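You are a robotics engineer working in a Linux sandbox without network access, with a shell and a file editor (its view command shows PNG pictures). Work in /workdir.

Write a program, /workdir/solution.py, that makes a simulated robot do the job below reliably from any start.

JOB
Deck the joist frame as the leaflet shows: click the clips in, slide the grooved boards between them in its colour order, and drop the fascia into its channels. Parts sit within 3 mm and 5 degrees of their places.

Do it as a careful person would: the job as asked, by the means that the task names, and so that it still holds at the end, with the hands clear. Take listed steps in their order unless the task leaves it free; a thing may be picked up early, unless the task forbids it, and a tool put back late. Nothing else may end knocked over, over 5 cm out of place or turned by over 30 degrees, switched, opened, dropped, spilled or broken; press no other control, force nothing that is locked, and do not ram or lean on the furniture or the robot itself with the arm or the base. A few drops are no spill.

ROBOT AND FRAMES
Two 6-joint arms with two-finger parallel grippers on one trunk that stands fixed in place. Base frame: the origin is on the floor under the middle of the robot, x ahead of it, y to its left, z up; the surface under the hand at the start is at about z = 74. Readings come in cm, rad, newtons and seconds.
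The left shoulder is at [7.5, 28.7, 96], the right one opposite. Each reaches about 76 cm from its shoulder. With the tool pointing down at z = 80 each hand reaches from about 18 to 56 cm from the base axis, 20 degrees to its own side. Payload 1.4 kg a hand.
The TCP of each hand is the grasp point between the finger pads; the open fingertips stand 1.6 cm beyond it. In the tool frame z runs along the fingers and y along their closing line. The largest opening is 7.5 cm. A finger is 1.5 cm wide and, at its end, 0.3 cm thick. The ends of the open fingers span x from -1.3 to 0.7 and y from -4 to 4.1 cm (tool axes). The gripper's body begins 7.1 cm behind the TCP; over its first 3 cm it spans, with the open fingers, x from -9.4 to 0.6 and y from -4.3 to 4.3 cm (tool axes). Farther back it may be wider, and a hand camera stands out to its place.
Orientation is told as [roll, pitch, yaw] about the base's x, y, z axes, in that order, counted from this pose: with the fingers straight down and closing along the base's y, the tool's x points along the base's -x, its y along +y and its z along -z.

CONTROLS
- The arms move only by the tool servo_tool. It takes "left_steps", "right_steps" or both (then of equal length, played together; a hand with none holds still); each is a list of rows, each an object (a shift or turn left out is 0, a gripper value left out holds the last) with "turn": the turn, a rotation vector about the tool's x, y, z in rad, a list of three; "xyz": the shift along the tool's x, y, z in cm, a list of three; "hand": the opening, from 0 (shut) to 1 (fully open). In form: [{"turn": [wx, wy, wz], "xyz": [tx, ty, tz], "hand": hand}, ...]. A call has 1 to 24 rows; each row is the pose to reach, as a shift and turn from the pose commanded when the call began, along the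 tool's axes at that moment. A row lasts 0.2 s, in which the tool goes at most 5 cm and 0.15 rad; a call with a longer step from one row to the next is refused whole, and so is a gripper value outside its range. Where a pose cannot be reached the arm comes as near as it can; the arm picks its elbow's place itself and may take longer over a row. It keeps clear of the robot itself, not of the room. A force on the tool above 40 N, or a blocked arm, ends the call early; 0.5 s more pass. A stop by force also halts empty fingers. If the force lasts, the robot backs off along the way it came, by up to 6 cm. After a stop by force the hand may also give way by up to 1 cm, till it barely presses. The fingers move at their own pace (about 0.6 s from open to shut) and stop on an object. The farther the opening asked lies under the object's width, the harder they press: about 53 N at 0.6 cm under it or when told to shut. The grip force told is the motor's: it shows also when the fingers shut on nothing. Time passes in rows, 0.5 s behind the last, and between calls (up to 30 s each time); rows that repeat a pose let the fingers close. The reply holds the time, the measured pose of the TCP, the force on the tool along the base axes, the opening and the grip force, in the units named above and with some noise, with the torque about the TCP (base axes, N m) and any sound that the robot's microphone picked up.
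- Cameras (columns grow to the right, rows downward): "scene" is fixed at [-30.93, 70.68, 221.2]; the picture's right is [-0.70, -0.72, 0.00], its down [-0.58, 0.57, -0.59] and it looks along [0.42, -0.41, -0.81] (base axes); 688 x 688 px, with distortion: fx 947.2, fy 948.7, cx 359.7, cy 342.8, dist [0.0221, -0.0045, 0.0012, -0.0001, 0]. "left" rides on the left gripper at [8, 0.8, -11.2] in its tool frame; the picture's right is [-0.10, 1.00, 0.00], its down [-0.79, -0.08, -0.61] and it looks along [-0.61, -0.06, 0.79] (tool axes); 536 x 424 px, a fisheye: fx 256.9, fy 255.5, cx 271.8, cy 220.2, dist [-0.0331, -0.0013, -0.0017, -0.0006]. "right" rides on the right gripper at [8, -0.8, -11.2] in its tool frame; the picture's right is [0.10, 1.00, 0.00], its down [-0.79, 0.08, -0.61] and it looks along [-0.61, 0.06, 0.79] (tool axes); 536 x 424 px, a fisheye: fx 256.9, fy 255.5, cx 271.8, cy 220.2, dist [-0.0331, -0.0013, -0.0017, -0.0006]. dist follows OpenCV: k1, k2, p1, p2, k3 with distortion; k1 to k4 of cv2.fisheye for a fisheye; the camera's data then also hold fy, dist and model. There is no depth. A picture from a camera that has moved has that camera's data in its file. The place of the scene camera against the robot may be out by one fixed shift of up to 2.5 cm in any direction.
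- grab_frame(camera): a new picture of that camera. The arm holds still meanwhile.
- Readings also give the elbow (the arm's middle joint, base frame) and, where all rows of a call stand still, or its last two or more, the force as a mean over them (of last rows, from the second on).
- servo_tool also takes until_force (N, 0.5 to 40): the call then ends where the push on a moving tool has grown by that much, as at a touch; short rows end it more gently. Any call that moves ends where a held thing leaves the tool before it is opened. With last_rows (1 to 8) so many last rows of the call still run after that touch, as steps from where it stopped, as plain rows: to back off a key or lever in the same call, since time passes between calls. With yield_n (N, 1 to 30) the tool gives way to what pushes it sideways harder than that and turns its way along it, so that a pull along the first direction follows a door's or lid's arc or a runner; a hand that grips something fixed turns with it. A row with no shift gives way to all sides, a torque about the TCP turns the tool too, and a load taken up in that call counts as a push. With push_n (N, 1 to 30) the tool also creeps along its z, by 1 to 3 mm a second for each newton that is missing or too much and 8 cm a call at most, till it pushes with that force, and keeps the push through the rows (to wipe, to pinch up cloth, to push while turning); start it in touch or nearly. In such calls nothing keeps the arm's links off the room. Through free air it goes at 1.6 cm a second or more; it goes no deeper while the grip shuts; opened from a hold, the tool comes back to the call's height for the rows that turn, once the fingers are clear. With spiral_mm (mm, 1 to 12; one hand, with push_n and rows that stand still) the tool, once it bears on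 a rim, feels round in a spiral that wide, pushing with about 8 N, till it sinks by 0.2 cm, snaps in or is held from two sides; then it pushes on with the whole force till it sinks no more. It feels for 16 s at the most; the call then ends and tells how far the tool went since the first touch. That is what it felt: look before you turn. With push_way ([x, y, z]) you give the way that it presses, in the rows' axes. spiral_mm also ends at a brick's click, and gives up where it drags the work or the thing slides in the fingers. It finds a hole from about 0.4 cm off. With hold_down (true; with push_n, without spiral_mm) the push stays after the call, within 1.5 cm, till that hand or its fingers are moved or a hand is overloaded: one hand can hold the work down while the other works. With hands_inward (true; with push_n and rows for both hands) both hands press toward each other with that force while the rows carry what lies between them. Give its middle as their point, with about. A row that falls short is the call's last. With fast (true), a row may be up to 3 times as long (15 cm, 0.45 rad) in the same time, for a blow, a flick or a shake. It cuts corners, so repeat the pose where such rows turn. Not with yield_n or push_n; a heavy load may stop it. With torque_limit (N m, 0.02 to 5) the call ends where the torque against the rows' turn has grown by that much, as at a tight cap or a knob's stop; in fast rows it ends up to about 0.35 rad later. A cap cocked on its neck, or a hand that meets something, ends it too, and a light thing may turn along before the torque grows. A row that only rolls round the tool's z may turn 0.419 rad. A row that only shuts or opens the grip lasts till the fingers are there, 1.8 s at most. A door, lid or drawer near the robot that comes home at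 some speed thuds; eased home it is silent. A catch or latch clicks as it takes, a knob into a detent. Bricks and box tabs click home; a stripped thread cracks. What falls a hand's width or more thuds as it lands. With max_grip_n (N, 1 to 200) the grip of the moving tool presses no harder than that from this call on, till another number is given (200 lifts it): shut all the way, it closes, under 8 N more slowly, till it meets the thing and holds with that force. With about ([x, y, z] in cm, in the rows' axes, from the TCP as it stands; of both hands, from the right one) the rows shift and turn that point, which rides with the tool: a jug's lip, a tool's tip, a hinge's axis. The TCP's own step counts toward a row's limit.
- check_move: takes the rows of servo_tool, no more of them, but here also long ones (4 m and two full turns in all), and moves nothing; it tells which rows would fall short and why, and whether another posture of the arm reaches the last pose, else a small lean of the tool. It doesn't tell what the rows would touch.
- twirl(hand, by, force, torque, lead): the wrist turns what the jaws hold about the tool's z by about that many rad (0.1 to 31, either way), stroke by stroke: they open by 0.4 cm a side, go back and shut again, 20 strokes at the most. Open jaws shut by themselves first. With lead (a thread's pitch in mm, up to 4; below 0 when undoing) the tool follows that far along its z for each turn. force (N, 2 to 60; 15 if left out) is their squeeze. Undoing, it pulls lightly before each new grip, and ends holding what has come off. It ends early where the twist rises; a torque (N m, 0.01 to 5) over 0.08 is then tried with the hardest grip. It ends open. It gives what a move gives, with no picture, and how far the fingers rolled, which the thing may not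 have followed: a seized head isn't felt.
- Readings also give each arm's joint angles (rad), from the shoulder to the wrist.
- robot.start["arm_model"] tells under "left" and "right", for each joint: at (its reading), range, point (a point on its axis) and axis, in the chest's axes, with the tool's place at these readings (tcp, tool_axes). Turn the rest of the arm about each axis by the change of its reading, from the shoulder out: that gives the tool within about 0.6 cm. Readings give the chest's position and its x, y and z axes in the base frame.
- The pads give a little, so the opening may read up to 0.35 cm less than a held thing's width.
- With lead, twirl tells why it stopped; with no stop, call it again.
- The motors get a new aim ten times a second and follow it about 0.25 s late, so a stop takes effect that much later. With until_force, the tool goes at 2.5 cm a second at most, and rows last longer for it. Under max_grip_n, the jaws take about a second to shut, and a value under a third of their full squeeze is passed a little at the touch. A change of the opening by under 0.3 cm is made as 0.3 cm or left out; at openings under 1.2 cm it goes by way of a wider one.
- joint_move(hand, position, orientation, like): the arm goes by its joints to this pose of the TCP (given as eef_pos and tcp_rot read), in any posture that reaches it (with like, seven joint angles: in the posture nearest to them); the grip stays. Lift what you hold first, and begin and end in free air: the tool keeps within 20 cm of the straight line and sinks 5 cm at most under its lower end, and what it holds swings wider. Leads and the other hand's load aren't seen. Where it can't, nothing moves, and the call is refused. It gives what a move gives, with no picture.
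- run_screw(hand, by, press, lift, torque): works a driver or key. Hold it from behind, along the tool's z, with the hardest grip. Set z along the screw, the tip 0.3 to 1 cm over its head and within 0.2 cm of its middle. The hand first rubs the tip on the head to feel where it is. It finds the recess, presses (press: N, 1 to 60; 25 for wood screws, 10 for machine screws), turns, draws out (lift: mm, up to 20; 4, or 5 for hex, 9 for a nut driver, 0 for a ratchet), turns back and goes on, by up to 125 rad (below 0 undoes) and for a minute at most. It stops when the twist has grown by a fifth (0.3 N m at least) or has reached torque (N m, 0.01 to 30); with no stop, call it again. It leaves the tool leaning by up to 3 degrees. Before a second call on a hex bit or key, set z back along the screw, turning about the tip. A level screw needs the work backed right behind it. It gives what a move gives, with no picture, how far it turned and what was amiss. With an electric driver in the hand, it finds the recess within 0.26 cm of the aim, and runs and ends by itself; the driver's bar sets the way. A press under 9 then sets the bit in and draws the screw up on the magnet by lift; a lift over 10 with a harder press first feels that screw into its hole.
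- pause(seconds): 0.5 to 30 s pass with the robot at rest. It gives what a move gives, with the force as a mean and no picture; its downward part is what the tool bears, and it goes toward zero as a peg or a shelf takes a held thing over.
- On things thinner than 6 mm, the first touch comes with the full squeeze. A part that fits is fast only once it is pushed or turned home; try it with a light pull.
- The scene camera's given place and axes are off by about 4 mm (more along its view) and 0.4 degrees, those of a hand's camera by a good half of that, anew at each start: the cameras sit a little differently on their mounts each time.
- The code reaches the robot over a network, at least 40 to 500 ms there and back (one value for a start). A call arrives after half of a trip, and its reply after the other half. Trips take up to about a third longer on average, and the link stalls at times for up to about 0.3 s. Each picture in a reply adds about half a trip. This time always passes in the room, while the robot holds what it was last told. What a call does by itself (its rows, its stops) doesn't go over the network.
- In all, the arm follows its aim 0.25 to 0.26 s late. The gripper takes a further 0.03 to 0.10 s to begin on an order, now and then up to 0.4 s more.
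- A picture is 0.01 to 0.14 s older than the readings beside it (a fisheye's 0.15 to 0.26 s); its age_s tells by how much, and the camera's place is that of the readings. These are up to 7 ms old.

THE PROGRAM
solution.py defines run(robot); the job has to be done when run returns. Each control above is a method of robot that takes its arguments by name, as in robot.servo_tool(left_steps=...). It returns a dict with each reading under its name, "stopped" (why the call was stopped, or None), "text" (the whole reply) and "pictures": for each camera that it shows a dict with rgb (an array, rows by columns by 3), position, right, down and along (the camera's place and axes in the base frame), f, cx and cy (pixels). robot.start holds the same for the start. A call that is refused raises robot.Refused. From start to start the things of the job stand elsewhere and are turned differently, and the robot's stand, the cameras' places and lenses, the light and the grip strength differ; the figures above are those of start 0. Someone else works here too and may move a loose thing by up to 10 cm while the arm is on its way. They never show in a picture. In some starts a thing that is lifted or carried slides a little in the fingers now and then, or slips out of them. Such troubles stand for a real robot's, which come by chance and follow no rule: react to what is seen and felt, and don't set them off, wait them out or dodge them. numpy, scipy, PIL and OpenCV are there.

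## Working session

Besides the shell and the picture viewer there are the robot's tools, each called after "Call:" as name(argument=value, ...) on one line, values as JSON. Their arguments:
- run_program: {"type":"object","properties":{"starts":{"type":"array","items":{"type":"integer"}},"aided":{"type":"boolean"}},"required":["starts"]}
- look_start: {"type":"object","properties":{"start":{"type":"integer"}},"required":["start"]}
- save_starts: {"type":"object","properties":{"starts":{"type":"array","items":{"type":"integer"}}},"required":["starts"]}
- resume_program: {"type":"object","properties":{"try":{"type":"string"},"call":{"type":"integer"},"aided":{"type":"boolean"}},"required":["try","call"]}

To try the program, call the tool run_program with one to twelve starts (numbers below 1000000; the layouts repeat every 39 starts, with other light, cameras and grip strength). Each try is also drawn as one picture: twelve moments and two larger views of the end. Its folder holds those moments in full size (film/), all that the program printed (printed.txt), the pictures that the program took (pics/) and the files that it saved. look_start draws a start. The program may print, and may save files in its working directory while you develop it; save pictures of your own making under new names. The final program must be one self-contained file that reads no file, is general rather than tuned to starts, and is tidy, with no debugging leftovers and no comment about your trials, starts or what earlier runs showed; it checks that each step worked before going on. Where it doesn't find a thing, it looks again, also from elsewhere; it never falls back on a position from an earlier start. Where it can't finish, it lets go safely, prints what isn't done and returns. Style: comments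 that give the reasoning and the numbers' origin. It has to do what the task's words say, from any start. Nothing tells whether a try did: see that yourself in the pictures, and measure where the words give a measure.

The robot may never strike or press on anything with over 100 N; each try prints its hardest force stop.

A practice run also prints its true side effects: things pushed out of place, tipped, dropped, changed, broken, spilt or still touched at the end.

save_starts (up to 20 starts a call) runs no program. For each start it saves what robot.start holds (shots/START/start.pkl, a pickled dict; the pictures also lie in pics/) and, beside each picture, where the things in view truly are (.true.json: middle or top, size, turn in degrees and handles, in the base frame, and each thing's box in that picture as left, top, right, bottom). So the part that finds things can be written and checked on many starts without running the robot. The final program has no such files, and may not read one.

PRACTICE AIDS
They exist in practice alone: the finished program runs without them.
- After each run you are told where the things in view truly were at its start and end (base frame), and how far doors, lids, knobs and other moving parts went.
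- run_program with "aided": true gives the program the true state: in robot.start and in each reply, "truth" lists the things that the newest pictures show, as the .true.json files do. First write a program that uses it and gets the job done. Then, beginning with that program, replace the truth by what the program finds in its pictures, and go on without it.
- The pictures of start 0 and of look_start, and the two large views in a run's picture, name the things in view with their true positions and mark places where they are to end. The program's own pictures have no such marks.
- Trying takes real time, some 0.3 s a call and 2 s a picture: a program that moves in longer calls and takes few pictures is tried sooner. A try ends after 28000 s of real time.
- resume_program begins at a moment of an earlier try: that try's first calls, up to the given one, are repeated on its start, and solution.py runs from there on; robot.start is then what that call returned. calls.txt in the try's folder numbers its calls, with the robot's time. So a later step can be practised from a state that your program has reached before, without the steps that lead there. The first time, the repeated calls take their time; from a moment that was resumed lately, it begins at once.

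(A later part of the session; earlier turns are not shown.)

```bash
cd /workdir && cat src/40_hand.py; cat q30.py
```

```text
# ---------------------------------------------------------------------------
# Arms and hands
# ---------------------------------------------------------------------------

JOINTS = [0, 1, 3, 4, 5, 6]  # the third of the seven readings is a dummy
STIFFNESS = np.array([80, 80, 80, 10, 10, 10])  # N m/rad, as the joints give under a push on the table
ELBOW = 0.6  # rad. The arm is straight at 0.25; bent this far it has 0.8 cm of reach to spare, at 0.9 rad 2.8 cm.
PLAY = np.array([0.012, 0.0, 0.025, 0.025, 0.025, 0.025])  # rad: a little over twice what friction holds each joint back


def camera_pose(picture):
    axes = np.array([picture[name] for name in ('right', 'down', 'along')]).T
    return pose(picture['position'], turned(rotvec(axes)))


class Arm:
    """The arm's kinematics, from the model that the robot gives at the start."""

    def __init__(self, start, side):
        model = start['arm_model'][side]
        chest = pose(start['chest position'], np.array(start['chest axes']).T)
        self.home = np.array(model['at'])[JOINTS]
        self.axes = np.array(model['axis'])[JOINTS] @ chest[:3, :3].T
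        self.axes /= norm(self.axes, axis=1, keepdims=True)
        self.pivots = apply(chest, np.array(model['point'])[JOINTS])
        self.limits = np.array(model['range'])[JOINTS].T
        self.tool = chest @ pose(model['tcp'], turned(rotvec(np.array(model['tool_axes']).T)))

    def forward(self, joints):
        """Tool pose and its Jacobian."""
        T, axes, pivots = np.eye(4), [], []
        for axis, pivot, R in zip(self.axes, self.pivots, turned(self.axes * (joints - self.home)[:, None])):
            axes.append(T[:3, :3] @ axis)
            pivots.append(apply(T, pivot))
            T = T @ pose(pivot - R @ pivot, R)
        T = T @ self.tool
        return T, np.vstack([np.cross(axes, T[:3, 3] - pivots).T, np.transpose(axes)])

    def solve(self, target, joints=None):
        """Joint angles for a tool pose, or None if it is out of reach."""
        joints = self.home if joints is None else joints
        scale = np.array([1, 1, 1, 20, 20, 20.0])  # a radian counts like the hand's length
        for _ in range(40):
            T, J = self.forward(joints)
            miss = np.r_[target[:3, 3] - T[:3, 3], rotvec(target[:3, :3] @ T[:3, :3].T)] * scale
            if norm(miss) < 0.005:
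                return joints
            J = J * scale[:, None]
            step = J.T @ np.linalg.solve(J @ J.T + 0.2 * np.eye(6), miss)
            joints = np.clip(joints + step * min(1, 0.4 / np.abs(step).max()), *self.limits)
        return None

    def allows(self, joints, elbow):
        """A solution with the elbow still bent by that much (rad) and no joint at its stop."""
        return joints is not None and joints[2] > elbow and \
            np.all(joints > self.limits[0] + 0.06) and np.all(joints < self.limits[1] - 0.06)


class Hand:
    """One hand. Poses given to it are true ones: `offset` and `twist` turn readings into them."""

    def __init__(self, robot, side):
        self.robot, self.side = robot, side
        self.mirror = 1 if side == 'right' else -1
        self.arm = Arm(robot.start, side)
        self.offset, self.twist = np.zeros(3), np.eye(3)
        self.table_colour = np.array([140.0, 128.0, 110.0])  # a first guess: the room's light is warm
        self.sounds = set()  # heard during its calls
        self.load = None  # the width of what it holds
        self.cargo = np.zeros((0, 3))  # points on that, if it is long (tool axes)
        self.note(robot.start)
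        self.aim = self.reading
        self.first_picture = robot.start['pictures'][side]
        self.mount = self.given_mount = inv(self.reading) @ camera_pose(self.first_picture)

    def note(self, reply):
        R = Rotation.from_euler('xyz', reply[self.side + '_tcp_rot']).as_matrix() @ DOWN
        self.reading = pose(reply[self.side + '_eef_pos'], R)
        self.joints = np.array(reply[self.side + '_joint angles'])[JOINTS]
        self.force = np.array(reply[self.side + '_wrist_force'])  #DBG
        self.gap = reply[self.side + '_finger_gap']
        self.reply = reply
        self.sounds.update(sound for sound in ('snap', 'pop') if re.search(f'heard.*{sound}', reply['text']))

    @property
    def pose(self):
        return self.as_true(self.reading)

    @property
    def camera(self):
        return self.pose @ self.mount

    def as_true(self, T):
        return pose(T[:3, 3] + self.offset, self.twist @ T[:3, :3])

    def as_read(self, T):
        return pose(T[:3, 3] - self.offset, self.twist.T @ T[:3, :3])

    def correct(self, true_camera, reading=None):
        """Take over where a picture showed the camera to be (at an earlier reading, if given)."""
        T, reading = true_camera @ inv(self.mount), self.reading if reading is None else reading
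        self.offset = T[:3, 3] - reading[:3, 3]
        self.twist = turned(rotvec(T[:3, :3] @ reading[:3, :3].T))

    def reaches(self, T, elbow=ELBOW):
        return self.arm.allows(self.arm.solve(self.as_read(T)), elbow)

    def strain(self, T, elbow=ELBOW):
        """What a pose costs: infinite out of reach, and something where the arm is stretched or its wrist wound up."""
        joints = self.arm.solve(self.as_read(T))
        if not self.arm.allows(joints, elbow):
            return np.inf
        spare = min((joints - self.arm.limits[0]).min(), (self.arm.limits[1] - joints).min())
        return 5 * max(0, 1.1 - joints[2]) + 25 * max(0, 0.85 - joints[2]) + 10 * max(0, 0.25 - spare)

    def off_body(self, T, gap):
        """Least distance of the hand and its load from the robot's body, which the robot judges by the readings."""
        balls = hand_hull(self.mirror, gap)
        if self.load:
            balls = np.vstack([balls, np.pad(self.cargo, ((0, 0), (0, 1)))])
        return min((distance_to_box(apply(self.as_read(T), balls[:, :3]), np.eye(4), box) - balls[:, 3]).min() for box in ROBOT_BOXES)

    def drawn_in(self, T):
        """The pose, drawn towards the shoulder until the elbow is well bent."""
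        inward = (self.arm.pivots[0] - T[:3, 3]) * (1, 1, 0)
        steps = (pose(inward / norm(inward) * step) @ T for step in range(8))
        return next((step for step in steps if self.reaches(step, 0.75)), T)

    def detour(self, start, end):
        """Poses to pass on the way, if a straight line would run a joint into its stop: those of a move by the joints."""
        first, last = (self.arm.solve(self.as_read(T)) for T in (start, end))
        joints, parts = first, np.arange(1, 6) / 6
        for part in parts:
            if joints is not None:
                joints = self.arm.solve(self.as_read(between(start, end, part)), joints)
                joints = joints if self.arm.allows(joints, 0.3) else None
        if first is None or last is None or (joints is not None and np.abs(joints - last).max() < 1):
            return []
        vias = [self.as_true(self.arm.forward(first + part * (last - first))[0]) for part in parts]
        print('   DETOUR')  #DBG
        return [pose((*T[:2, 3], between(start, end, part)[2, 3]), T[:3, :3]) for T, part in zip(vias, parts)]

    def crossing(self, start, end):
        """Poses to pass between these two. A long load that turns close by would hit the robot, so it is taken further out."""
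        for out in range(0, 16, 2):
            way = [shift(out) @ start, *self.detour(shift(out) @ start, shift(out) @ end), shift(out) @ end]
            if all(self.off_body(between(a, b, part), self.gap) > 0 for a, b in zip(way, way[1:]) for part in np.arange(1, 8) / 8):
                if out: print('   OUT', out)  #DBG
                return way if out else way[1:-1]
        return self.detour(start, end)

    def told(self, words):
        return words in self.reply['text']

    def send(self, aims, gap=None, **options):
        """One call through these commanded poses; tells whether it ran to its end."""
        rows = []
        for aim in aims:
            step = inv(self.aim) @ aim
            rows.append({'xyz': step[:3, 3].tolist(), 'turn': rotvec(step).tolist()})
            if gap is not None:
                rows[-1]['hand'] = gap / FULL_GAP
        self.note(self.robot.servo_tool(**{self.side + '_steps': rows}, **options))
        # A call that is cut short leaves the command where the tool stands.
        whole = not self.reply['stopped'] and not self.told('out of reach') and not self.told('now the measured')
        self.aim = aims[-1] if whole else self.reading
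        extra = [t for t in self.reply['text'].split('\n') if not t.startswith(('left_', 'right_', 'time_s', 'chest', 'left joints', 'right joints'))]  #DBG
        print(f"   {self.side[0]} t={self.reply['time_s']} n={len(rows)} at {self.pose[:3, 3]} lag {self.reading[:3, 3] - aims[-1][:3, 3]} F {self.force} gap {self.gap}/{self.reply[self.side + '_gripper_force']:.0f} { {k: v for k, v in options.items() if k != 'push_way'} or ''} {extra or ''}")  #DBG
        if self.told('heard') and not self.told('heard: snap'): print('!', self.reply['time_s'], [t for t in extra if 'heard' in t])  #DBG
        if self.told('out of reach'):  # the arm is still swinging from its sudden halt
            self.note({**self.robot.pause(seconds=1.0), 'text': self.reply['text'], 'stopped': self.reply['stopped']})
            self.aim = self.reading
        if self.load and self.gap < 0.55 * self.load:
            self.load = None
            raise Slip(f'what the {self.side} hand held has slipped out')
        return whole

    def follow(self, aims, gap=None, pace=4.5, rest=1, **options):
        """Go through commanded poses in straight lines at up to `pace` cm a row, then rest some rows.

        The arms are springy and would swing on after a sudden stop, so each leg is eased in and out.
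        """
        rows, last = [], self.aim
        for aim in aims:
            way, turn = aim[:3, 3] - last[:3, 3], rotvec(aim[:3, :3] @ last[:3, :3].T)
            count = int(np.ceil(np.pi / 2 * max(norm(way) / pace, norm(turn) / 0.14, 1e-6)))
            rows += [between(last, aim, part) for part in (1 - np.cos(np.pi * np.arange(1, count + 1) / count)) / 2]
            last = aim
        rows += [last] * rest
        calls = np.array_split(np.arange(len(rows)), (len(rows) + 23) // 24)
        return all(self.send(rows[call[0]:call[-1] + 1], gap, **options) for call in calls)

    def move(self, *targets, **options):
        return self.follow([self.as_read(T) for T in targets], **options)

    def miss(self, target, point):
        """Shift and turn that would bring `point` (tool axes) to where it is with the tool at the target."""
        return ((target - self.pose) @ point)[:3, 3], rotvec(target[:3, :3] @ self.pose[:3, :3].T)

    def aimed_off(self, target, point, askew):
        """The command plus what the tool misses. A turn under `askew` (rad) would only be lost in the wrist's friction."""
        way, turn = self.miss(target, point)
        turn = turned(turn * (norm(turn) >= askew))
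        return pose(self.aim[:3, 3] + way - (turn - np.eye(3)) @ self.pose[:3, :3] @ point[:3, 3], turn @ self.aim[:3, :3])

    def settle(self, target, within=0.1, tries=3, above=0.15, askew=0.015, point=shift()):
        """Joint friction leaves the tool some millimetres off its command, so aim off by what is missing.

        It is content with `point` `within` this distance sideways, up to `above` too high or low, and `askew`.
        """
        for attempt in range(tries + 1):
            way, turn = self.miss(target, point)
            if norm(way[:2]) < within and abs(way[2]) < above and norm(turn) < askew:
                return True
            # Friction accounts for a centimetre; a tool that lags more is up against something.
            blocked = attempt and norm(self.aim[:3, 3] - self.reading[:3, 3]) > 1.8
            if attempt == tries or blocked or not self.follow([self.aimed_off(target, point, askew)], pace=1.5):
                return False

    def come_down(self, aim):
        """Reach a command from above, with each joint already turning the way that it turns to go further down.

        Friction then holds every joint back alike each time, and the tool goes on down without swerving.
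        """
        joints = self.arm.solve(aim, self.joints)
        if joints is None:
            raise Setback(f'the {self.side} arm does not reach that far')
        rates = np.linalg.solve(self.arm.forward(joints)[1], (0, 0, -1, 0, 0, 0))
        run_up = shift(z=2.5) @ self.arm.forward(joints - np.where(rates > -0.001, PLAY, -PLAY))[0]
        self.follow([shift(z=1.5) @ self.aim, run_up, run_up, aim], pace=1.2, rest=2)

    def bent(self, T, point, forces):
        """Commands with which the tool at T (as read) pushes straight down through a point (tool axes) with these forces.

        The wrist is far softer than the shoulder, so a command that just sinks would push askew.
        Instead each joint is told to turn as far as the load would bend it.
        """
        joints = self.arm.solve(T, self.joints)
        joints = self.joints if joints is None else joints
        free, J = self.arm.forward(joints)
        bend = J.T @ np.r_[-UP, np.cross(free[:3, :3] @ point, -UP)] / 100 / STIFFNESS
        return [T @ inv(free) @ self.arm.forward(joints + bend * force)[0] for force in forces]

    def press(self, point, force):
        """Push down until the force has grown by this much; the command goes half as far again, for the joints' friction."""
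        before = self.aim
        aims = self.bent(before, point, np.arange(1, 25) / 16 * force)
        self.send(aims, until_force=force)
        if not self.reply['stopped']:
            last_row = re.search(r'the arm can: row (\d+)', self.reply['text'])
            self.aim = aims[int(last_row[1]) - 1 if last_row else -1]
            self.follow([before])

    def slide(self, way, **options):
        """Shift the command by this much along the base's axes."""
        return self.follow([pose(way) @ self.aim], **options)

    def grip(self, gap):
        self.load = None
        self.send([self.aim] * 3, gap)

    def view(self, picture, gap):
        """A picture of this hand's camera with the hand's own parts masked."""
        view, to_camera = View(picture, self.table_colour), inv(self.mount)
        for side, lines in finger_lines(self.mirror, gap):
            for part in (slice(0, 2), slice(1, None)):
                view.cover(apply(to_camera, np.vstack([line[part] for line in lines])))
            root = ((-5, 0.6), side * (gap / 2 + np.array([0.25, 2.4])), (-7.5, -5))
            view.cover(apply(to_camera, corners(root)))
        # The rack and the body behind it, in slices, since the fisheye bends their edge.
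        for y in np.arange(-4.8, 4, 1.6):
            view.cover(apply(to_camera, corners(((0, 0.7), (y, y + 1.6), (-14, -6.5)))))
        return view

    def look(self, masked=True):
        """A picture taken at rest: it is a quarter of a second old, so a swinging hand would be misplaced."""
        for _ in range(3):
            picture = self.robot.grab_frame(camera=self.side)['pictures'][self.side]
            moved = norm((self.reading @ self.given_mount)[:3, 3] - picture['position'])
            if moved < 0.22:
                break
            print('   swinging', moved)  #DBG
            self.note(self.robot.pause(seconds=0.5))
        view = self.view(picture, self.gap) if masked else View(picture, self.table_colour)
        LOG.append(dict(side=self.side, picture=picture, reading=self.reading, pose=self.pose, mount=self.mount, white=self.table_colour, gap=self.gap, t=self.reply['time_s'], truth=getattr(self.robot, 'truth', None)))  #DBG
        print(f'   pic {len(LOG) - 1} {self.side}')  #DBG
        return view

    def calibrate(self):
        """The camera sits some 2 mm off its given place; its view of the open fingers tells how."""
        view = self.look(masked=False)
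        # Turned about the camera, so that the slack stays a shift of 2 mm and a turn of 0.2 degrees.
        shape = finger_shape(self.mirror, self.gap)
        shape.points = shape.points - self.mount[:3, 3]
        to_eye = pose(self.mount[:3, 3])
        fit = search(view, shape, inv(self.mount) @ to_eye, (0.2, 0.2, 0.2, 0.2, 0.2, 0.2), radius=10)
        print('calib', self.side, fit.share, fit.count, show(to_eye @ inv(fit.T)))  #DBG
        if fit.share > 0.6:
            self.mount = to_eye @ inv(fit.T)
        return fit.share > 0.6


from dv import *
import glob,json,sys
L=getlog('067_start1010'); ref=[l for l in L if l['side']=='right' and 'held' in l][0]
room=Room.__new__(Room); room.frame=ref['frame']; room.parked=[]; room.clicked=list(SLOTS); room.laid={6.4:0,0.0:4.8}
th=Thing('beige board', BOARD, WOOD, (0.15, 0.18, 0.37))
given=inv(ref['reading'])@camera_pose(ref['picture']); cam=None
def load(n):
    j=json.load(open(f'runs/066_start1010/pics/{n}_right.json')); j['rgb']=np.array(Image.open(f'runs/066_start1010/pics/{n}_right.png').convert('RGB'))
    for k,v in ref['picture'].items(): j.setdefault(k,v)
    rd=camera_pose(j)@inv(given)
    return mkview(dict(ref,picture=j,reading=rd,gap=1.5)),rd
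v,rd=load(384); c=rd@ref['mount']; f=search(v,room.frame_edges(c),inv(c)@room.frame,(1,1,1,3,3,3),starts=16); T0=room.frame@inv(f.T); print(f.share,f.count)
fix=T0@inv(c)
for n in [int(x.split('/')[-1][:3]) for x in sorted(glob.glob('runs/066_start1010/pics/*_right.png'))]:
    if not 330<n<500: continue
    v,rd=load(n); cam=fix@rd@ref['mount']
    g=room.frame@shift(3.7,0,0)@inv(NOSE); v.blocks=[(inv(cam)@room.frame,room.fittings(0.0)+FRAME_SOLIDS)]
    fit=track(v,th,inv(cam)@g,(1,0.3,0.2,0.5,1,2))
    print(n,f'{fit.share:.2f}/{fit.count}',show(inv(room.frame)@cam@fit.T@NOSE))
```

```bash
cd /workdir && ls runs/066_start1010 && sed -n '325,400p' runs/066_start1010/calls.txt | cut -c1-220; cat runs/066_start1010/printed.txt | tail -20
```

```text
calls.txt
film
film.png
pics
printed.txt
solution.py
325 570.3 s servo_tool
326 571.2 s servo_tool
327 575.2 s servo_tool
328 577.8 s servo_tool
329 578.9 s servo_tool
330 580.3 s servo_tool
331 580.3 s grab_frame
332 583.2 s servo_tool
333 587.2 s servo_tool
334 590.0 s servo_tool
335 591.1 s servo_tool
336 594.7 s servo_tool
337 597.5 s servo_tool
338 600.2 s servo_tool
339 600.3 s grab_frame
340 603.8 s servo_tool
341 603.8 s grab_frame
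342 606.9 s servo_tool
343 607.8 s servo_tool
344 611.8 s servo_tool
345 614.4 s servo_tool
346 615.3 s servo_tool
347 616.7 s servo_tool
348 616.7 s grab_frame
349 619.0 s servo_tool
350 620.6 s servo_tool
351 622.0 s servo_tool
352 622.0 s grab_frame
353 624.0 s servo_tool
354 624.1 s grab_frame
355 626.4 s servo_tool
356 626.4 s grab_frame
357 627.3 s grab_frame
358 629.2 s servo_tool
359 629.2 s grab_frame
360 634.5 s servo_tool
361 635.2 s servo_tool
362 636.6 s servo_tool
363 638.5 s servo_tool
364 640.2 s servo_tool
365 640.3 s grab_frame
366 642.8 s servo_tool
367 643.7 s servo_tool
368 647.7 s servo_tool
369 650.0 s servo_tool
370 651.2 s servo_tool
371 652.6 s servo_tool
372 652.6 s grab_frame
373 654.9 s servo_tool
374 656.5 s servo_tool
375 657.4 s servo_tool
376 658.8 s servo_tool
377 658.8 s grab_frame
378 664.1 s servo_tool
379 664.9 s servo_tool
380 666.2 s servo_tool
381 668.0 s servo_tool
382 669.6 s servo_tool
383 669.6 s grab_frame
384 672.0 s servo_tool
385 673.0 s servo_tool
386 677.0 s servo_tool
387 679.5 s servo_tool
388 680.7 s servo_tool
389 682.1 s servo_tool
390 682.1 s grab_frame
391 684.4 s servo_tool
392 686.0 s servo_tool
393 687.0 s servo_tool
394 687.9 s servo_tool
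395 689.3 s servo_tool
396 689.3 s grab_frame
397 691.2 s servo_tool
398 691.2 s grab_frame
399 696.5 s servo_tool
400 697.3 s servo_tool
Setback: the beige board stops short of the back stop.
Setback: the beige board stops short of the back stop.
Setback: the beige board stops short of the back stop.
Setback: the beige board stops short of the back stop.
Setback: the beige board stops short of the back stop.
Setback: the beige board stops short of the back stop.
Not done: the beige board, the red board, the fascia.
```

```bash
cd /workdir && python q30.py 2>&1 | tail -40; ls runs/066_start1010/pics | sed -n '1,400p' | tr '\n' ' ' | cut -c1-3000
```

```text
0.98125 160
332 0.79/232 [ 3.37 -0.1   0.35] [ 0.38 -1.23 -0.01]
334 0.79/222 [ 3.93 -0.07  0.34] [ 0.46 -1.22 -0.19]
335 0.79/220 [ 3.94 -0.07  0.33] [ 0.5  -1.29 -0.27]
337 0.77/218 [ 3.98 -0.07  0.22] [ 0.26 -0.64 -0.31]
343 0.98/196 [ 5.44 -0.05  0.11] [ 0.67 -0.02 -0.01]
349 0.98/206 [ 4.39 -0.14  0.1 ] [ 0.8   0.02 -0.55]
356 0.95/223 [ 3.55 -0.34  0.13] [ 0.81 -0.26 -1.62]
360 0.75/222 [ 3.66 -0.64  0.18] [ 0.44 -0.46 -3.79]
362 0.77/220 [ 3.73 -0.22  0.26] [ 0.44 -0.82 -1.17]
368 0.93/215 [ 4.77 -0.19  0.17] [ 0.58 -0.06 -0.53]
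376 0.98/208 [ 4.21 -0.17  0.11] [ 0.82 -0.07 -0.63]
384 0.96/222 [ 3.13 -0.22  0.07] [ 0.61 -0.11 -1.14]
387 0.96/222 [ 3.13 -0.22  0.07] [ 0.67 -0.08 -1.11]
394 0.97/222 [ 2.93 -0.3   0.07] [ 0.69 -0.18 -1.79]
398 0.71/222 [ 2.97 -0.31  0.03] [ 0.5   0.26 -1.88]
400 0.73/230 [3.04 0.01 0.31] [ 0.42 -0.43  0.6 ]
402 0.69/232 [ 3.31 -0.07  0.24] [ 0.9  -0.41  0.33]
403 0.72/232 [ 3.32 -0.04  0.2 ] [1.04 0.26 0.83]
405 0.71/218 [3.52 0.07 0.06] [ 0.55 -0.2   0.25]
412 0.99/204 [ 5.07 -0.11  0.13] [ 0.47 -0.05  0.11]
419 0.98/210 [ 4.11 -0.18  0.06] [ 0.78 -0.09 -0.59]
424 0.70/210 [ 4.14 -0.08 -0.02] [1.12 1.02 0.5 ]
431 0.97/213 [ 4.82 -0.21  0.13] [ 0.59 -0.05 -0.68]
438 0.99/216 [ 3.95 -0.2   0.08] [ 0.69 -0.1  -0.41]
444 0.76/214 [ 4.95 -0.54  0.4 ] [ 0.29 -0.85 -1.26]
446 0.79/214 [ 4.88 -0.49  0.46] [ 0.14 -0.77 -0.64]
452 0.99/200 [ 5.15 -0.07  0.08] [ 0.6  -0.05  0.32]
459 0.97/222 [2.78 0.05 0.05] [ 0.57 -0.06  1.16]
467 0.98/222 [ 2.35 -0.26  0.09] [ 0.51 -0.1  -1.2 ]
469 0.98/222 [ 2.35 -0.26  0.08] [ 0.61 -0.05 -1.16]
477 0.98/222 [ 2.44 -0.52  0.08] [ 0.59 -0.03 -3.58]
485 0.99/222 [ 2.49 -0.56  0.09] [ 0.6  -0.01 -3.81]
492 0.96/223 [ 2.58 -0.44  0.08] [ 0.61 -0.14 -2.97]
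499 0.98/221 [ 2.65 -0.43  0.09] [ 0.69 -0.25 -3.11]
000_left.json 000_left.png 000_right.json 000_right.png 000_scene.json 000_scene.png 003_left.json 003_left.png 004_left.json 004_left.png 005_right.json 005_right.png 007_right.json 007_right.png 011_right.json 011_right.png 013_right.json 013_right.png 020_right.json 020_right.png 022_right.json 022_right.png 025_right.json 025_right.png 027_right.json 027_right.png 030_right.json 030_right.png 035_right.json 035_right.png 037_right.json 037_right.png 046_right.json 046_right.png 050_right.json 050_right.png 058_right.json 058_right.png 060_right.json 060_right.png 063_right.json 063_right.png 071_right.json 071_right.png 073_right.json 073_right.png 079_right.json 079_right.png 082_right.json 082_right.png 084_right.json 084_right.png 086_right.json 086_right.png 094_right.json 094_right.png 098_right.json 098_right.png 104_right.json 104_right.png 106_right.json 106_right.png 108_right.json 108_right.png 111_right.json 111_right.png 118_right.json 118_right.png 121_right.json 121_right.png 127_right.json 127_right.png 130_right.json 130_right.png 132_right.json 132_right.png 134_right.json 134_right.png 136_right.json 136_right.png 141_right.json 141_right.png 143_right.json 143_right.png 150_right.json 150_right.png 153_right.json 153_right.png 159_right.json 159_right.png 161_right.json 161_right.png 169_right.json 169_right.png 171_right.json 171_right.png 176_right.json 176_right.png 178_right.json 178_right.png 181_right.json 181_right.png 183_right.json 183_right.png 190_right.json 190_right.png 193_right.json 193_right.png 199_right.json 199_right.png 201_right.json 201_right.png 203_right.json 203_right.png 205_right.json 205_right.png 207_right.json 207_right.png 212_right.json 212_right.png 214_right.json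 214_right.png 216_right.json 216_right.png 218_right.json 218_right.png 227_left.json 227_left.png 228_right.json 228_right.png 231_left.json 231_left.png 234_left.json 234_left.png 242_right.json 242_right.png 243_right.json 243_right.png 246_right.json 246_right.png 248_right.json 248_right.png 252_right.json 252_right.png 254_right.json 254_right.png 260_right.json 260_right.png 267_right.json 267_right.png 273_left.json 273_left.png 274_right.json 274_right.png 277_left.json 277_left.png 279_left.json 279_left.png 287_right.json 287_right.png 288_right.json 288_right.png 291_right.json 291_right.png 293_right.json 293_right.png 298_right.json 298_right.png 300_right.json 300_right.png 302_right.json 302_right.png 307_right.json 307_right.png 315_right.json 315_right.png 322_right.json 322_right.png 327_right.json 327_right.png 329_right.json 329_right.png 332_right.json 332_right.png 334_right.json 334_right.png 335_right.json 335_right.png 337_right.json 337_right.png 343_right.json 343_right.png 349_right.json 349_right.png 356_right.json 356_right.png 360_right.json 360_right.png 362_right.json 362_right.png 368_right.json 368_right.png 376_right.json 376_right.png 384_right.json 384_right.png 387_right.json 387_right.png 39
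```

```bash
cd /workdir && python -c "
from PIL import Image
ims=[Image.open(f'runs/066_start1010/pics/{n}_right.png').convert('RGB') for n in (337,343,349,356,368,376)]
W,H=ims[0].size
o=Image.new('RGB',(W*3,H*2))
for i,im in enumerate(ims): o.paste(im,((i%3)*W,(i//3)*H))
o.save('v/a.png')
"; ls runs/066_start1010/film; cat runs/066_start1010/pics/343_right.json; grep -n "laid\|guide\|push again" runs/067_start1010/trace.txt | head -30
```

```text
00_0s.png
01_41s.png
02_83s.png
03_143s.png
04_201s.png
05_283s.png
06_392s.png
07_540s.png
08_704s.png
09_869s.png
10_1018s.png
11_1130s.png
{"position": [30.88, -23.33, 103.71], "right": [-0.6503, 0.7588, -0.0347], "down": [0.191, 0.2076, 0.9594], "along": [0.7352, 0.6174, -0.2799], "f": 256.9, "cx": 271.8, "cy": 220.2, "fy": 255.5, "dist": [-0.0331, -0.0013, -0.0017, -0.0006], "model": "fisheye", "age_s": 0.232}558:  laid [ 3.54 -0.08 -0.04] [ 0.17  0.04 -0.13]
567:  laid [ 8.54 -0.13 -0.09] [ 0.15  0.14 -0.44]
673:  laid [4.09 0.07 0.1 ] [ 0.34 -0.14  0.35]
683:  laid [ 8.8  -0.01  0.05] [ 0.25 -0.04  0.04]
824:  laid [ 3.45 -0.08 -0.04] [ 0.34 -0.08  0.08]
834:  laid [ 8.42 -0.09 -0.07] [ 0.13 -0.02  0.12]
```

View /workdir/v/a.png

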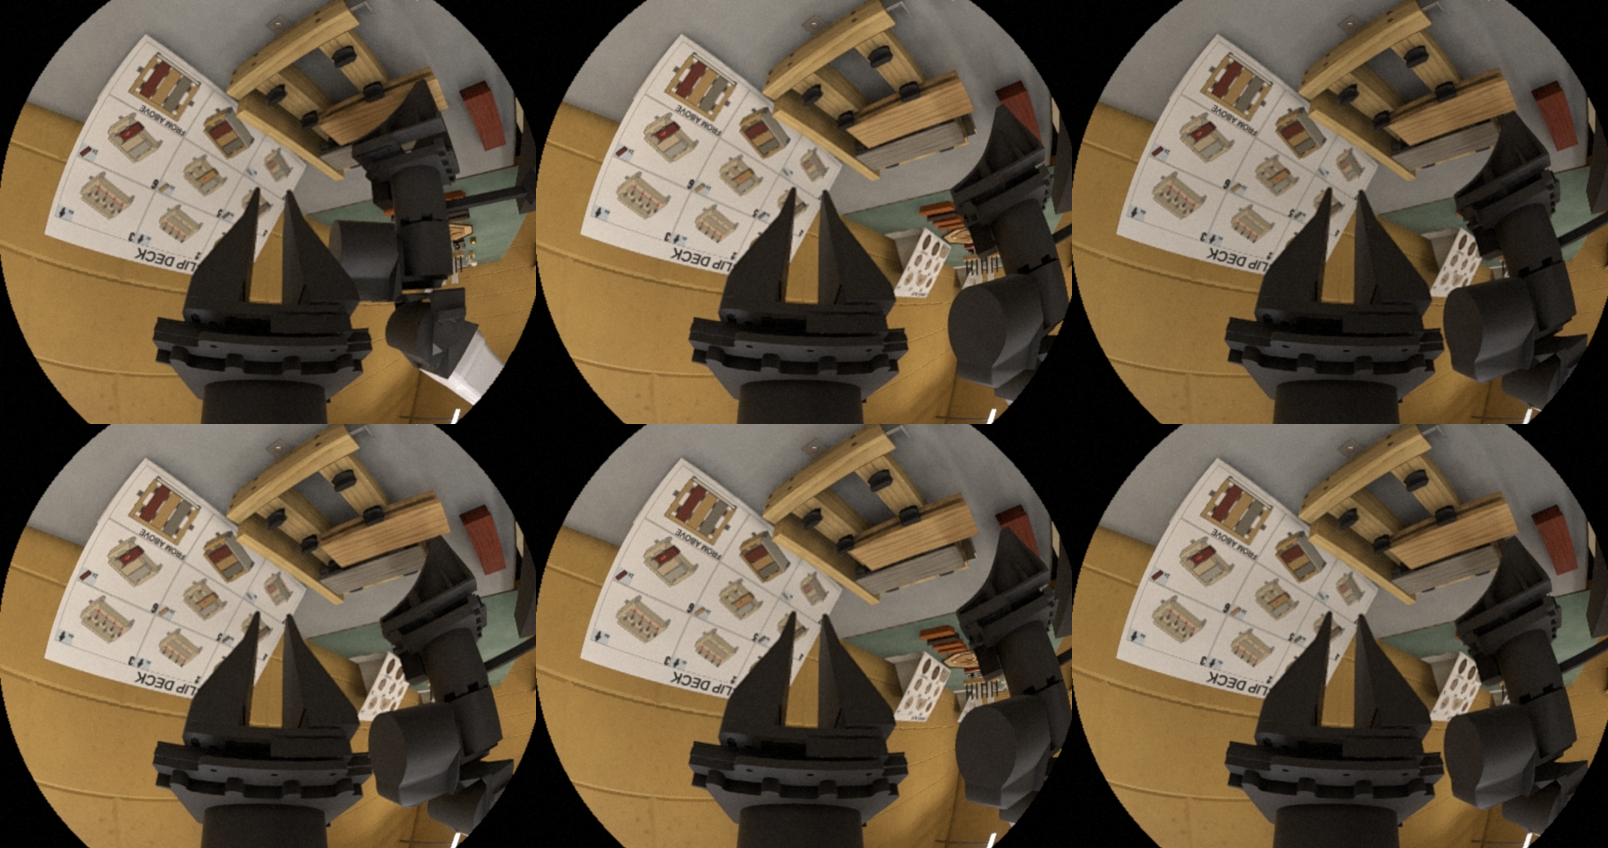

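```bash
cd /workdir && sed -n '288,326p' runs/066_start1010/calls.txt | cut -c1-120 | tr '\n' ';'; echo; sed -n '668,690p' runs/067_start1010/trace.txt | cut -c1-200
```

```text
288 512.5 s servo_tool;289 512.6 s grab_frame;290 514.6 s servo_tool;291 514.6 s grab_frame;292 515.5 s grab_frame;293 517.4 s servo_tool;294 517.4 s grab_frame;295 522.6 s servo_tool;296 523.4 s servo_tool;297 524.6 s servo_tool;298 526.3 s servo_tool;299 527.9 s servo_tool;300 528.0 s grab_frame;301 530.5 s servo_tool;302 531.4 s servo_tool;303 535.2 s servo_tool;304 536.3 s servo_tool;305 537.7 s servo_tool;306 537.7 s grab_frame;307 540.4 s servo_tool;308 544.4 s servo_tool;309 547.2 s servo_tool;310 548.3 s servo_tool;311 549.7 s servo_tool;312 549.8 s grab_frame;313 552.1 s servo_tool;314 553.6 s servo_tool;315 555.0 s servo_tool;316 555.0 s grab_frame;317 557.1 s servo_tool;318 557.2 s grab_frame;319 562.5 s servo_tool;320 563.2 s servo_tool;321 564.4 s servo_tool;322 566.2 s servo_tool;323 567.7 s servo_tool;324 567.8 s grab_frame;325 570.3 s servo_tool;326 571.2 s servo_tool;
   l t=522.2 n=7 at [30.63  0.41 85.04] lag [-0.42  0.25 -0.67] F [ 0.5 -0.4 -1.1] gap 6.88/0  
   l t=523.6 n=4 at [26.21  0.69 85.21] lag [-0.34  0.55 -0.24] F [ 0.4 -1.1 -0.1] gap 3.38/0  
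   pic 92 right
   watch 0.98/198 off [0.03 0.   0.08] [ 0.34 -0.14  0.35]
   watch 0.98/199 off [0.03 0.   0.07] [ 1.11 -0.15  0.35]
  laid [4.09 0.07 0.1 ] [ 0.34 -0.14  0.35]
   l t=526.3 n=6 at [27.45 -0.27 81.58] lag [-0.49  0.13 -0.11] F [ 1.1 -1.5  0.8] gap 3.38/0  
   l t=527.3 n=2 at [27.49  0.13 81.28] lag [-0.59  0.12 -0.28] F [ 0.2 -1.4 -0.2] gap 3.38/0  
   l t=531.5 n=18 at [31.03  0.15 81.73] lag [-0.65  0.14  0.02] F [-1.9  0.6  0. ] gap 3.38/0  
   l t=533.6 n=8 at [33.22  0.18 81.83] lag [-1.99  0.18  0.4 ] F [-4.4  0.3  2.2] gap 3.38/0  
   l t=534.7 n=2 at [31.35  0.64 80.89] lag [-0.71  0.5  -0.56] F [-2.1  3.8  0.1] gap 3.38/0  
   l t=536.0 n=4 at [30.5   0.46 84.88] lag [-0.56  0.32 -0.57] F [-0.6  0.1  0.4] gap 3.38/0  
   pic 93 right
   watch 0.87/150 off [ 0.25 -0.03  0.04] [ 0.25 -0.04  0.04]
   watch 0.87/150 off [ 0.27 -0.03  0.04] [ 1.04  0.01 -0.03]
  laid [ 8.8  -0.01  0.05] [ 0.25 -0.04  0.04]
   l t=540.4 n=14 at [ 31.01  27.09 101.9 ] lag [ 0.01  0.09 -0.1 ] F [-0.2 -1.2 -0.3] gap 3.38/0  
   l t=541.9 n=3 at [ 30.99  27.12 101.98] lag [-0.01  0.12 -0.02] F [-0.3  0.   0. ] gap 7.49/0  
   r t=543.9 n=7 at [ 31.32 -26.78 102.19] lag [0.32 0.22 0.19] F [ 0.7 -0.6  0.2] gap 1.55/0  
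   r t=545.5 n=3 at [ 31.2  -26.75 102.19] lag [0.2  0.25 0.19] F [ 0.3  0.1 -0.4] gap 7.49/0  
   pic 94 left
   pic 95 right
   frame 0.93/193 offset [ 0.14  0.05 -0.1 ] twist [-2.49 -0.3   2.49]
```

View /workdir/runs/066_start1010/film/07_540s.png

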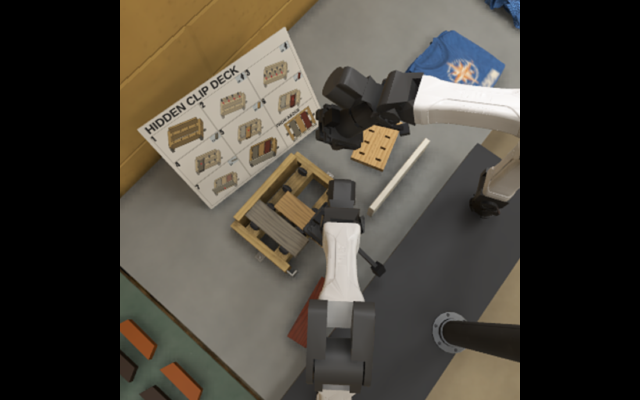

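```bash
cd /workdir && cat src/50_room.py
```

```text
# ---------------------------------------------------------------------------
# The work place: what is where
# ---------------------------------------------------------------------------

# Tool poses (x, y, z, lean) of the left hand from which its camera overlooks the table; the right
# hand's are their mirror images. An idle hand waits further out, so that the other can reach across the middle.
LOOKOUTS = [(31, 27, 102, 22), (25, 27, 102, 0), (36, 10, 102, 22), (38, 40, 100, 25), (26, 8, 102, 0), (28, 22, 90, -15)]
ASIDE = (28, 45, 102, 15)
# The fascia, 7.5 cm high, is the tallest thing on the table; fingers and load pass 2.5 cm over it.
CLEAR = TABLE + 10
TABLE_TOP = ((-30, 24), (-52, 41), (-8, 6))  # in frame axes; what lies further off belongs to other work


class Room:
    """Both hands and all that they have seen. The frame is screwed down, so it anchors every pose."""

    def __init__(self, robot):
        self.left, self.right = self.hands = Hand(robot, 'left'), Hand(robot, 'right')
        self.frame = None
        self.holder = Thing('clip holder', (10, 16, 2), WOOD, (-0.05, 0.19, 0.33))
        self.fascia = Thing('fascia', STANDING, LIGHT, (0.55, 0.0, 0.0))
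        self.grey = Thing('grey board', BOARD, WARM, (-0.05, 0.06, 0.09), spread=0.05)
        self.beige = Thing('beige board', BOARD, WOOD, (0.15, 0.18, 0.37))
        self.red = Thing('red board', BOARD, RED, (-0.8, 0.65, 0.28), spread=0.18, inset=0.055)
        self.loose = [self.fascia, self.red, self.holder, self.beige, self.grey]  # the plainest to see first
        self.holder.seats = list(HOLDER_SEATS)
        self.parked = []                  # slots in which a clip stands loose
        self.clicked = []                 # slots in which a clip is home
        self.laid = {}                    # lanes with a board, and how far it is from home

    def other(self, hand):
        return self.left if hand is self.right else self.right

    # -- getting about ------------------------------------------------------

    def clearance(self, hand, T, gap, but=()):
        """Least distance of the hand in this pose from the things on the table and the robot's body."""
        balls = hand_hull(hand.mirror, gap)
        boxes = [(self.frame, LEAFLET_BOX)]
        boxes += [(self.frame, box) for box in FRAME_BOXES if 'frame' not in but]
        boxes += [(thing.T, box) for thing in self.loose if thing.T is not None and thing not in but
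                  for box in [thing.box] + thing.solids]
        centres = apply(T, balls[:, :3])
        return min(hand.off_body(T, gap), *((distance_to_box(centres, place, box) - balls[:, 3]).min() for place, box in boxes))

    def in_sight(self, hand, T, thing, place):
        """How much of the outline of a thing at this place the others leave in sight of a hand at T."""
        points, eye = apply(place, thing.shape().points), (T @ hand.mount)[:3, 3]
        hidden = [behind(apply(inv(other), points), apply(inv(other), eye), [grown(box, 0.6)]) for other, box in self.obstacles(thing)]
        return 1 - np.any(hidden, 0).mean()

    def travel(self, hand, target, gap=None, **options):
        """Like go, but the other hand makes way first."""
        other = self.other(hand)
        aside = self.lookout(other, ASIDE)
        if norm(other.pose[:3, 3] - aside[:3, 3]) > 4:
            self.go(other, aside)
        self.go(hand, target, gap, **options)

    def way(self, hand, target, height):
        """Poses that lead up to `height` (of the TCP), across, and down to the target."""
        if norm(hand.pose[:2, 3] - target[:2, 3]) < 3 and norm(rotvec(inv(hand.pose) @ target)) < 0.5:
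            return [target]
        up, over = (hand.drawn_in(shift(z=height - T[2, 3]) @ T) if T[2, 3] < height else None for T in (hand.pose, target))
        way = [up, *hand.crossing(hand.pose if up is None else up, target if over is None else over), over, target]
        return [T for T in way if T is not None]

    def go(self, hand, target, gap=None, height=CLEAR + 2, pace=4.5):
        arrived = hand.move(*self.way(hand, target, height), gap=gap, pace=pace, rest=2)
        if not arrived and (hand.reply['stopped'] or norm((hand.pose - target)[:3]) > 1.5):
            raise Setback(f'the {hand.side} arm was stopped on its way')
        # In free air the tool is within a centimetre of its true command, whatever a press has left over.
        if norm(hand.aim[:3, 3] - hand.reading[:3, 3]) > 1.0:
            hand.aim = hand.reading

    def lookout(self, hand, where=LOOKOUTS[0]):
        x, y, z, lean = where
        return tool_at((x, -hand.mirror * y, z), lean)

    def withdraw(self, gap=None):
        """Both hands to their lookouts. The one that reaches further across goes first, or the other would bar its way."""
        for hand in sorted(self.hands, key=lambda hand: -hand.mirror * hand.pose[1, 3]):
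            if norm((hand.pose - self.lookout(hand))[:3]) > 1.2:
                self.go(hand, self.lookout(hand))
            if gap is not None and abs(hand.gap - gap) > 0.5 and not hand.load:
                hand.grip(gap)

    def tamp(self, spot, force):
        """Push down on this spot (frame axes) with shut fingertips."""
        def tool(lean, above=0.0):
            return self.frame @ tool_at(spot + above * UP, lean) @ inv(FINGERTIP)

        costs = {(hand, lean): abs(lean - 22) / 10 + hand.strain(tool(lean)) + hand.strain(tool(lean, 3)) + 0.1 * max(0, hand.mirror * spot[1])
                 for hand in self.hands for lean in range(10, 50, 5) if self.clearance(hand, tool(lean), 0, ['frame']) > 1}
        if min(costs.values(), default=np.inf) == np.inf:
            raise Setback('no hand reaches the part that stands proud')
        hand, lean = min(costs, key=costs.get)
        print('TAMP', spot, hand.side, lean)  #DBG
        self.travel(hand, tool(lean, 3), 0)
        for above in (1.2, 0.5, 0.5):
            self.sight_frame(hand, hand.look())
            hand.come_down(hand.aimed_off(tool(lean, above), FINGERTIP, 0.03))
        hand.slide(((tool(lean) - hand.pose)[2, 3] - 0.5) * UP, pace=0.5)
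        print('  tip', (inv(self.frame) @ hand.pose @ FINGERTIP)[:3, 3] - spot)  #DBG
        hand.press(FINGERTIP[:3, 3], force)
        hand.slide(4 * UP, pace=1.5)

    # -- the frame ----------------------------------------------------------

    def fittings(self, but=None):
        """Boxes round the clips and boards on the frame, `but` the board in this lane."""
        solids = [box for slot in self.parked + self.clicked for box in clip_solids(*slot)]
        return solids + [laid_box(lane, short, 0 if short < HOME else 0.2) for lane, short in self.laid.items() if lane != but]

    def frame_edges(self, camera):
        """Boards that are home hide much of the frame, but serve in its stead: their tops are brighter than their sides."""
        eye, edges = (inv(self.frame) @ camera)[:3, 3], []
        for (tail, nose), sides, (_, top) in (laid_box(lane, 0) for lane, short in self.laid.items() if short < HOME):
            edges += [((tail, y, top), (nose, y, top), (0, -out, 0), 16) for y, out in zip(sides, (-1, 1)) if out * (eye[1] - y) > 3]
            if tail - eye[0] > 3:
                edges.append(((tail, sides[0] + 0.5, top), (tail, sides[1] - 0.5, top), (1, 0, 0), 6))
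        return frame_shape(self.fittings(), edges)

    def spot_frame(self, hand, view):
        """The frame's pose before the camera, or None. The wrist may be tilted by 6 degrees from its reading."""
        shape, guesses = frame_shape(), []
        for roll in (-4, 0, 4):
            for pitch in (-4, 0, 4):
                camera = pose(hand.camera[:3, 3], (spin(roll, pitch) @ hand.camera)[:3, :3])
                merit, T = sweep(view, camera, TABLE + FRAME_HEIGHT, shape, np.arange(-9, 10, 3))[0]
                guesses.append((merit, inv(camera) @ T))
        guesses.sort(key=lambda guess: -guess[0])
        fit = max((search(view, shape, T, (1.5, 1.5, 1.5, 3, 3, 3), 8) for _, T in guesses[:4]), key=Fit.hits)
        print('spot frame', fit.share, fit.count)  #DBG
        return fit.T if fit.share > 0.75 and fit.count > 150 else None

    def sight_frame(self, hand, view):
        """Correct the hand's pose by the frame in its picture; tells whether the frame showed."""
        shape, fits = self.frame_edges(hand.camera), []
        for camera, starts in ((hand.camera, 1), (hand.camera, 8), (hand.reading @ hand.mount, 16)):
            fits.append(search(view, shape, inv(camera) @ self.frame, (1, 1, 1, 3, 3, 3), starts=starts))
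            if fits[-1].share > 0.85:
                break
        fit = max(fits, key=Fit.hits)
        # A few edges are easily mismatched. Unless nearly all agree, they may not put the hand further from its
        # reading than it commonly strays.
        stray = norm((self.frame @ inv(hand.mount @ fit.T) - hand.reading)[:3, 3] / (1.8, 2.6, 2.0))
        good = fit.share > 0.7 and fit.count > (40 if stray < (1.5 if fit.share > 0.9 else 1) else 120)
        if good:
            hand.correct(self.frame @ inv(fit.T))
        print(f'   frame {fit.share:.2f}/{fit.count} {"" if good else "BAD "}offset {hand.offset} twist {np.degrees(rotvec(hand.twist))}')  #DBG
        return good

    def need_frame(self, hand, view):
        """Where the frame must show and does not, the hand takes its bearings anew from its lookout, and the step starts over."""
        if not self.sight_frame(hand, view):
            self.go(hand, self.lookout(hand))
            self.sight_frame(hand, hand.look())
            raise Setback('the frame does not show')

    def survey(self):
        """Calibrate both cameras and anchor the frame."""
        sightings = []
        for hand in self.hands:
            self.go(hand, self.lookout(hand), FULL_GAP)
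        for hand in self.hands:
            calibrated = False
            for where in LOOKOUTS:
                if where != LOOKOUTS[0]:
                    self.travel(hand, self.lookout(hand, where))
                calibrated = calibrated or hand.calibrate()
                view = hand.look()
                seen = self.spot_frame(hand, view)
                if calibrated and seen is not None:
                    sightings.append((hand, view, inv(seen), hand.reading))
                    break
            else:
                raise Setback(f'the {hand.side} camera does not find the joist frame')
        # A hand's position reads far better than its turn, so the line between the hands gives the frame's heading.
        in_frame = np.array([(camera @ inv(hand.mount))[:2, 3] for hand, _, camera, _ in sightings])
        as_read = np.array([reading[:2, 3] for *_, reading in sightings])
        self.frame = spin(yaw=np.angle(complex(*(as_read[0] - as_read[1])) / complex(*(in_frame[0] - in_frame[1])), True))
        self.frame[:3, 3] = (*(as_read.mean(0) - self.frame[:2, :2] @ in_frame.mean(0)), TABLE + FRAME_HEIGHT)
        print('frame', show(self.frame))  #DBG
        for hand, view, camera, reading in sightings:
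            camera = self.frame @ camera
            hand.correct(camera, reading)
            # The commonest hue before the frame and beside it is the bare table's.
            top, seen = view.from_above(view.colour, camera, TABLE)
            off = np.abs(GRID - self.frame[:2, 3] + (4, 0))
            cells = top[seen & (off[..., 0] < 20) & (off[..., 1] < 36) & ((off[..., 0] > 13) | (off[..., 1] > 16))]
            hues = shade(cells)[:, 1:]
            alike = max((norm(hues - hue, axis=1) < 0.06 for hue in hues[::50]), key=np.sum)
            balance = np.median(cells[alike], 0) / MID
            hand.table_colour = hand.table_colour * balance
            view.colour /= balance
            print('table', hand.table_colour, alike.mean())  #DBG
        # The boards lie to the left of the frame, holder and fascia to its right.
        for hand, view, camera, _ in sightings[::-1]:
            self.spot(view, self.frame @ camera, [t for t in self.loose if (t.size == BOARD) == (hand is self.left)])

    # -- loose things -------------------------------------------------------

    def obstacles(self, thing):
        """Poses and boxes of the frame and the other loose things."""
        return [(self.frame, box) for box in FRAME_BOXES] + \
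               [(other.T, other.box) for other in self.loose if other is not thing and other.T is not None]

    def on_table(self, thing, T):
        """The leaflet's drawings could pass for parts, and its white margin for a fascia that reaches up to it."""
        spots = apply(T, corners(thing.box) * (thing is self.fascia))
        return distance_to_box(T[:3, 3], self.frame, TABLE_TOP) == 0 and distance_to_box(spots, self.frame, LEAFLET_BOX).min() > 3

    def spot(self, view, camera, things):
        """Look all over one picture for these things."""
        free = view.free
        for thing in things:
            # What stands higher than its top hides it, and what is nearly as high could be taken for it.
            view.free = free.copy()
            for T, (x, y, (low, high)) in self.obstacles(thing):
                low = max(low, thing.height - 0.6 - T[2, 3])
                if low < high:
                    view.cover(apply(inv(camera) @ T, corners((x, y, (low, high)))), 1)

            def fitted(T):
                return refine(view, thing.shape(T), T, (1, 1, 0.3, 1, 1, 4), (8, 6, 4, 3, 2, 2))

            found = sweep(view, camera, thing.height, thing.shape(), np.arange(-90, 90, 4), thing.cues(), 5)
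            fits = [fitted(inv(camera) @ T) for _, T in found]
            best = max(fits, key=Fit.merit)
            if best.share < 0.95:
                fits += [fitted(best.T @ shift(along)) for along in np.arange(-6, 6.1, 1.5)]
            fits = [fit for fit in fits if self.on_table(thing, camera @ fit.T) and thing.shows(view, fit)]
            if fits:
                thing.rest_at(camera @ max(fits, key=Fit.merit).T)
                print('spotted', thing.name, show(thing.T))  #DBG
        view.free = free

    def review(self):
        """Somebody else works here too: see from the lookouts whether the loose things are still where they were."""
        self.withdraw(FULL_GAP)
        views = [(hand, hand.look()) for hand in self.hands]
        views = [(hand.camera, view) for hand, view in views if self.sight_frame(hand, view)]
        for thing in self.loose:
            shares = []
            for camera, view in views if thing.T is not None else []:
                view.blocks = [(inv(camera) @ T, [box]) for T, box in self.obstacles(thing)]
                fit = search(view, thing.shape(inv(camera) @ thing.T), inv(camera) @ thing.T, (0.5, 0.5, 0.2, 1, 1, 2), 6)
                if fit.count > 0.5 * len(thing.shape().points):
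                    shares.append(fit.share)
            print('   review', thing.name, np.array(shares))  #DBG
            if shares and max(shares) < 0.55:
                thing.T = None
        for camera, view in views:
            view.blocks = []
            self.spot(view, camera, [thing for thing in self.loose if thing.T is None])

    def find(self, thing):
        """Go from lookout to lookout until the thing is seen. A fascia that stands nowhere may have fallen over."""
        hands, views = self.hands if thing.size == BOARD else self.hands[::-1], []
        for hand, where in itertools.product(hands, LOOKOUTS):
            if thing.T is None and hand.reaches(self.lookout(hand, where)):
                self.travel(hand, self.lookout(hand, where), FULL_GAP)
                view = hand.look()
                self.sight_frame(hand, view)
                views.append((view, hand.camera))
                self.spot(*views[-1], [thing])
        if thing.T is None and thing is self.fascia:
            thing.size = FALLEN if thing.size == STANDING else STANDING
            for view, camera in views:
                if thing.T is None:
                    self.spot(view, camera, [thing])
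        if thing.T is None:
            raise Setback(f'the {thing.name} is nowhere to be seen')

    def sight(self, hand, thing):
        """From close by: update where the thing lies, and the hand's tilt and height by it."""
        view, narrow = hand.look(), thing.size == STANDING
        anchored = thing is self.fascia and self.sight_frame(hand, view)
        guess, before = inv(hand.camera) @ thing.T, thing.T
        view.blocks = [(inv(hand.camera) @ T, [grown(box, 0.3)]) for T, box in self.obstacles(thing)]
        for starts in (1, 8):
            fit = search(view, thing.shape(guess), guess, (1, 1, 0.4, 2, 1, 4) if narrow else (1, 1, 0.7, 2, 2, 4), starts=starts)
            if fit.share > 0.85:
                break
        if thing.groove and 0.5 < fit.share < 0.8:  # its grain can drown the faint edges of the grey one
            second = track(view, thing, fit.T, (0.3, 0.3, 0.3, 1, 1, 1.5))
            fit = second if second.share > 0.78 else fit
        moved = inv(guess) @ fit.T
        print(f'   {thing.name} {fit.share:.2f}/{fit.count} moved', show(moved))  #DBG
        # It lies level, and the wrist is never 11 degrees from its reading.
        tipped = not narrow and tilt(hand.reading @ hand.mount @ fit.T) > 11
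        if tipped or fit.count < 0.3 * len(thing.shape().points) or fit.share < (0.6 if narrow else 0.72):
            thing.T = None
            raise Setback(f'the {thing.name} is not where it was')
        if narrow:
            # Seen end on, it tells little but its heading and its place between the fingers.
            thing.T = thing.T @ shift(y=moved[1, 3]) @ spin(yaw=heading(moved))
        else:
            if not anchored:
                hand.correct(levelled(hand.camera, fit.T, thing.height))
            thing.rest_at(hand.camera @ fit.T)
        print('   at', show(thing.T), 'twist', np.degrees(rotvec(hand.twist)))  #DBG
        if norm((thing.T - before)[:2, 3]) > 2.5:
            raise Setback(f'the {thing.name} has been moved')
```

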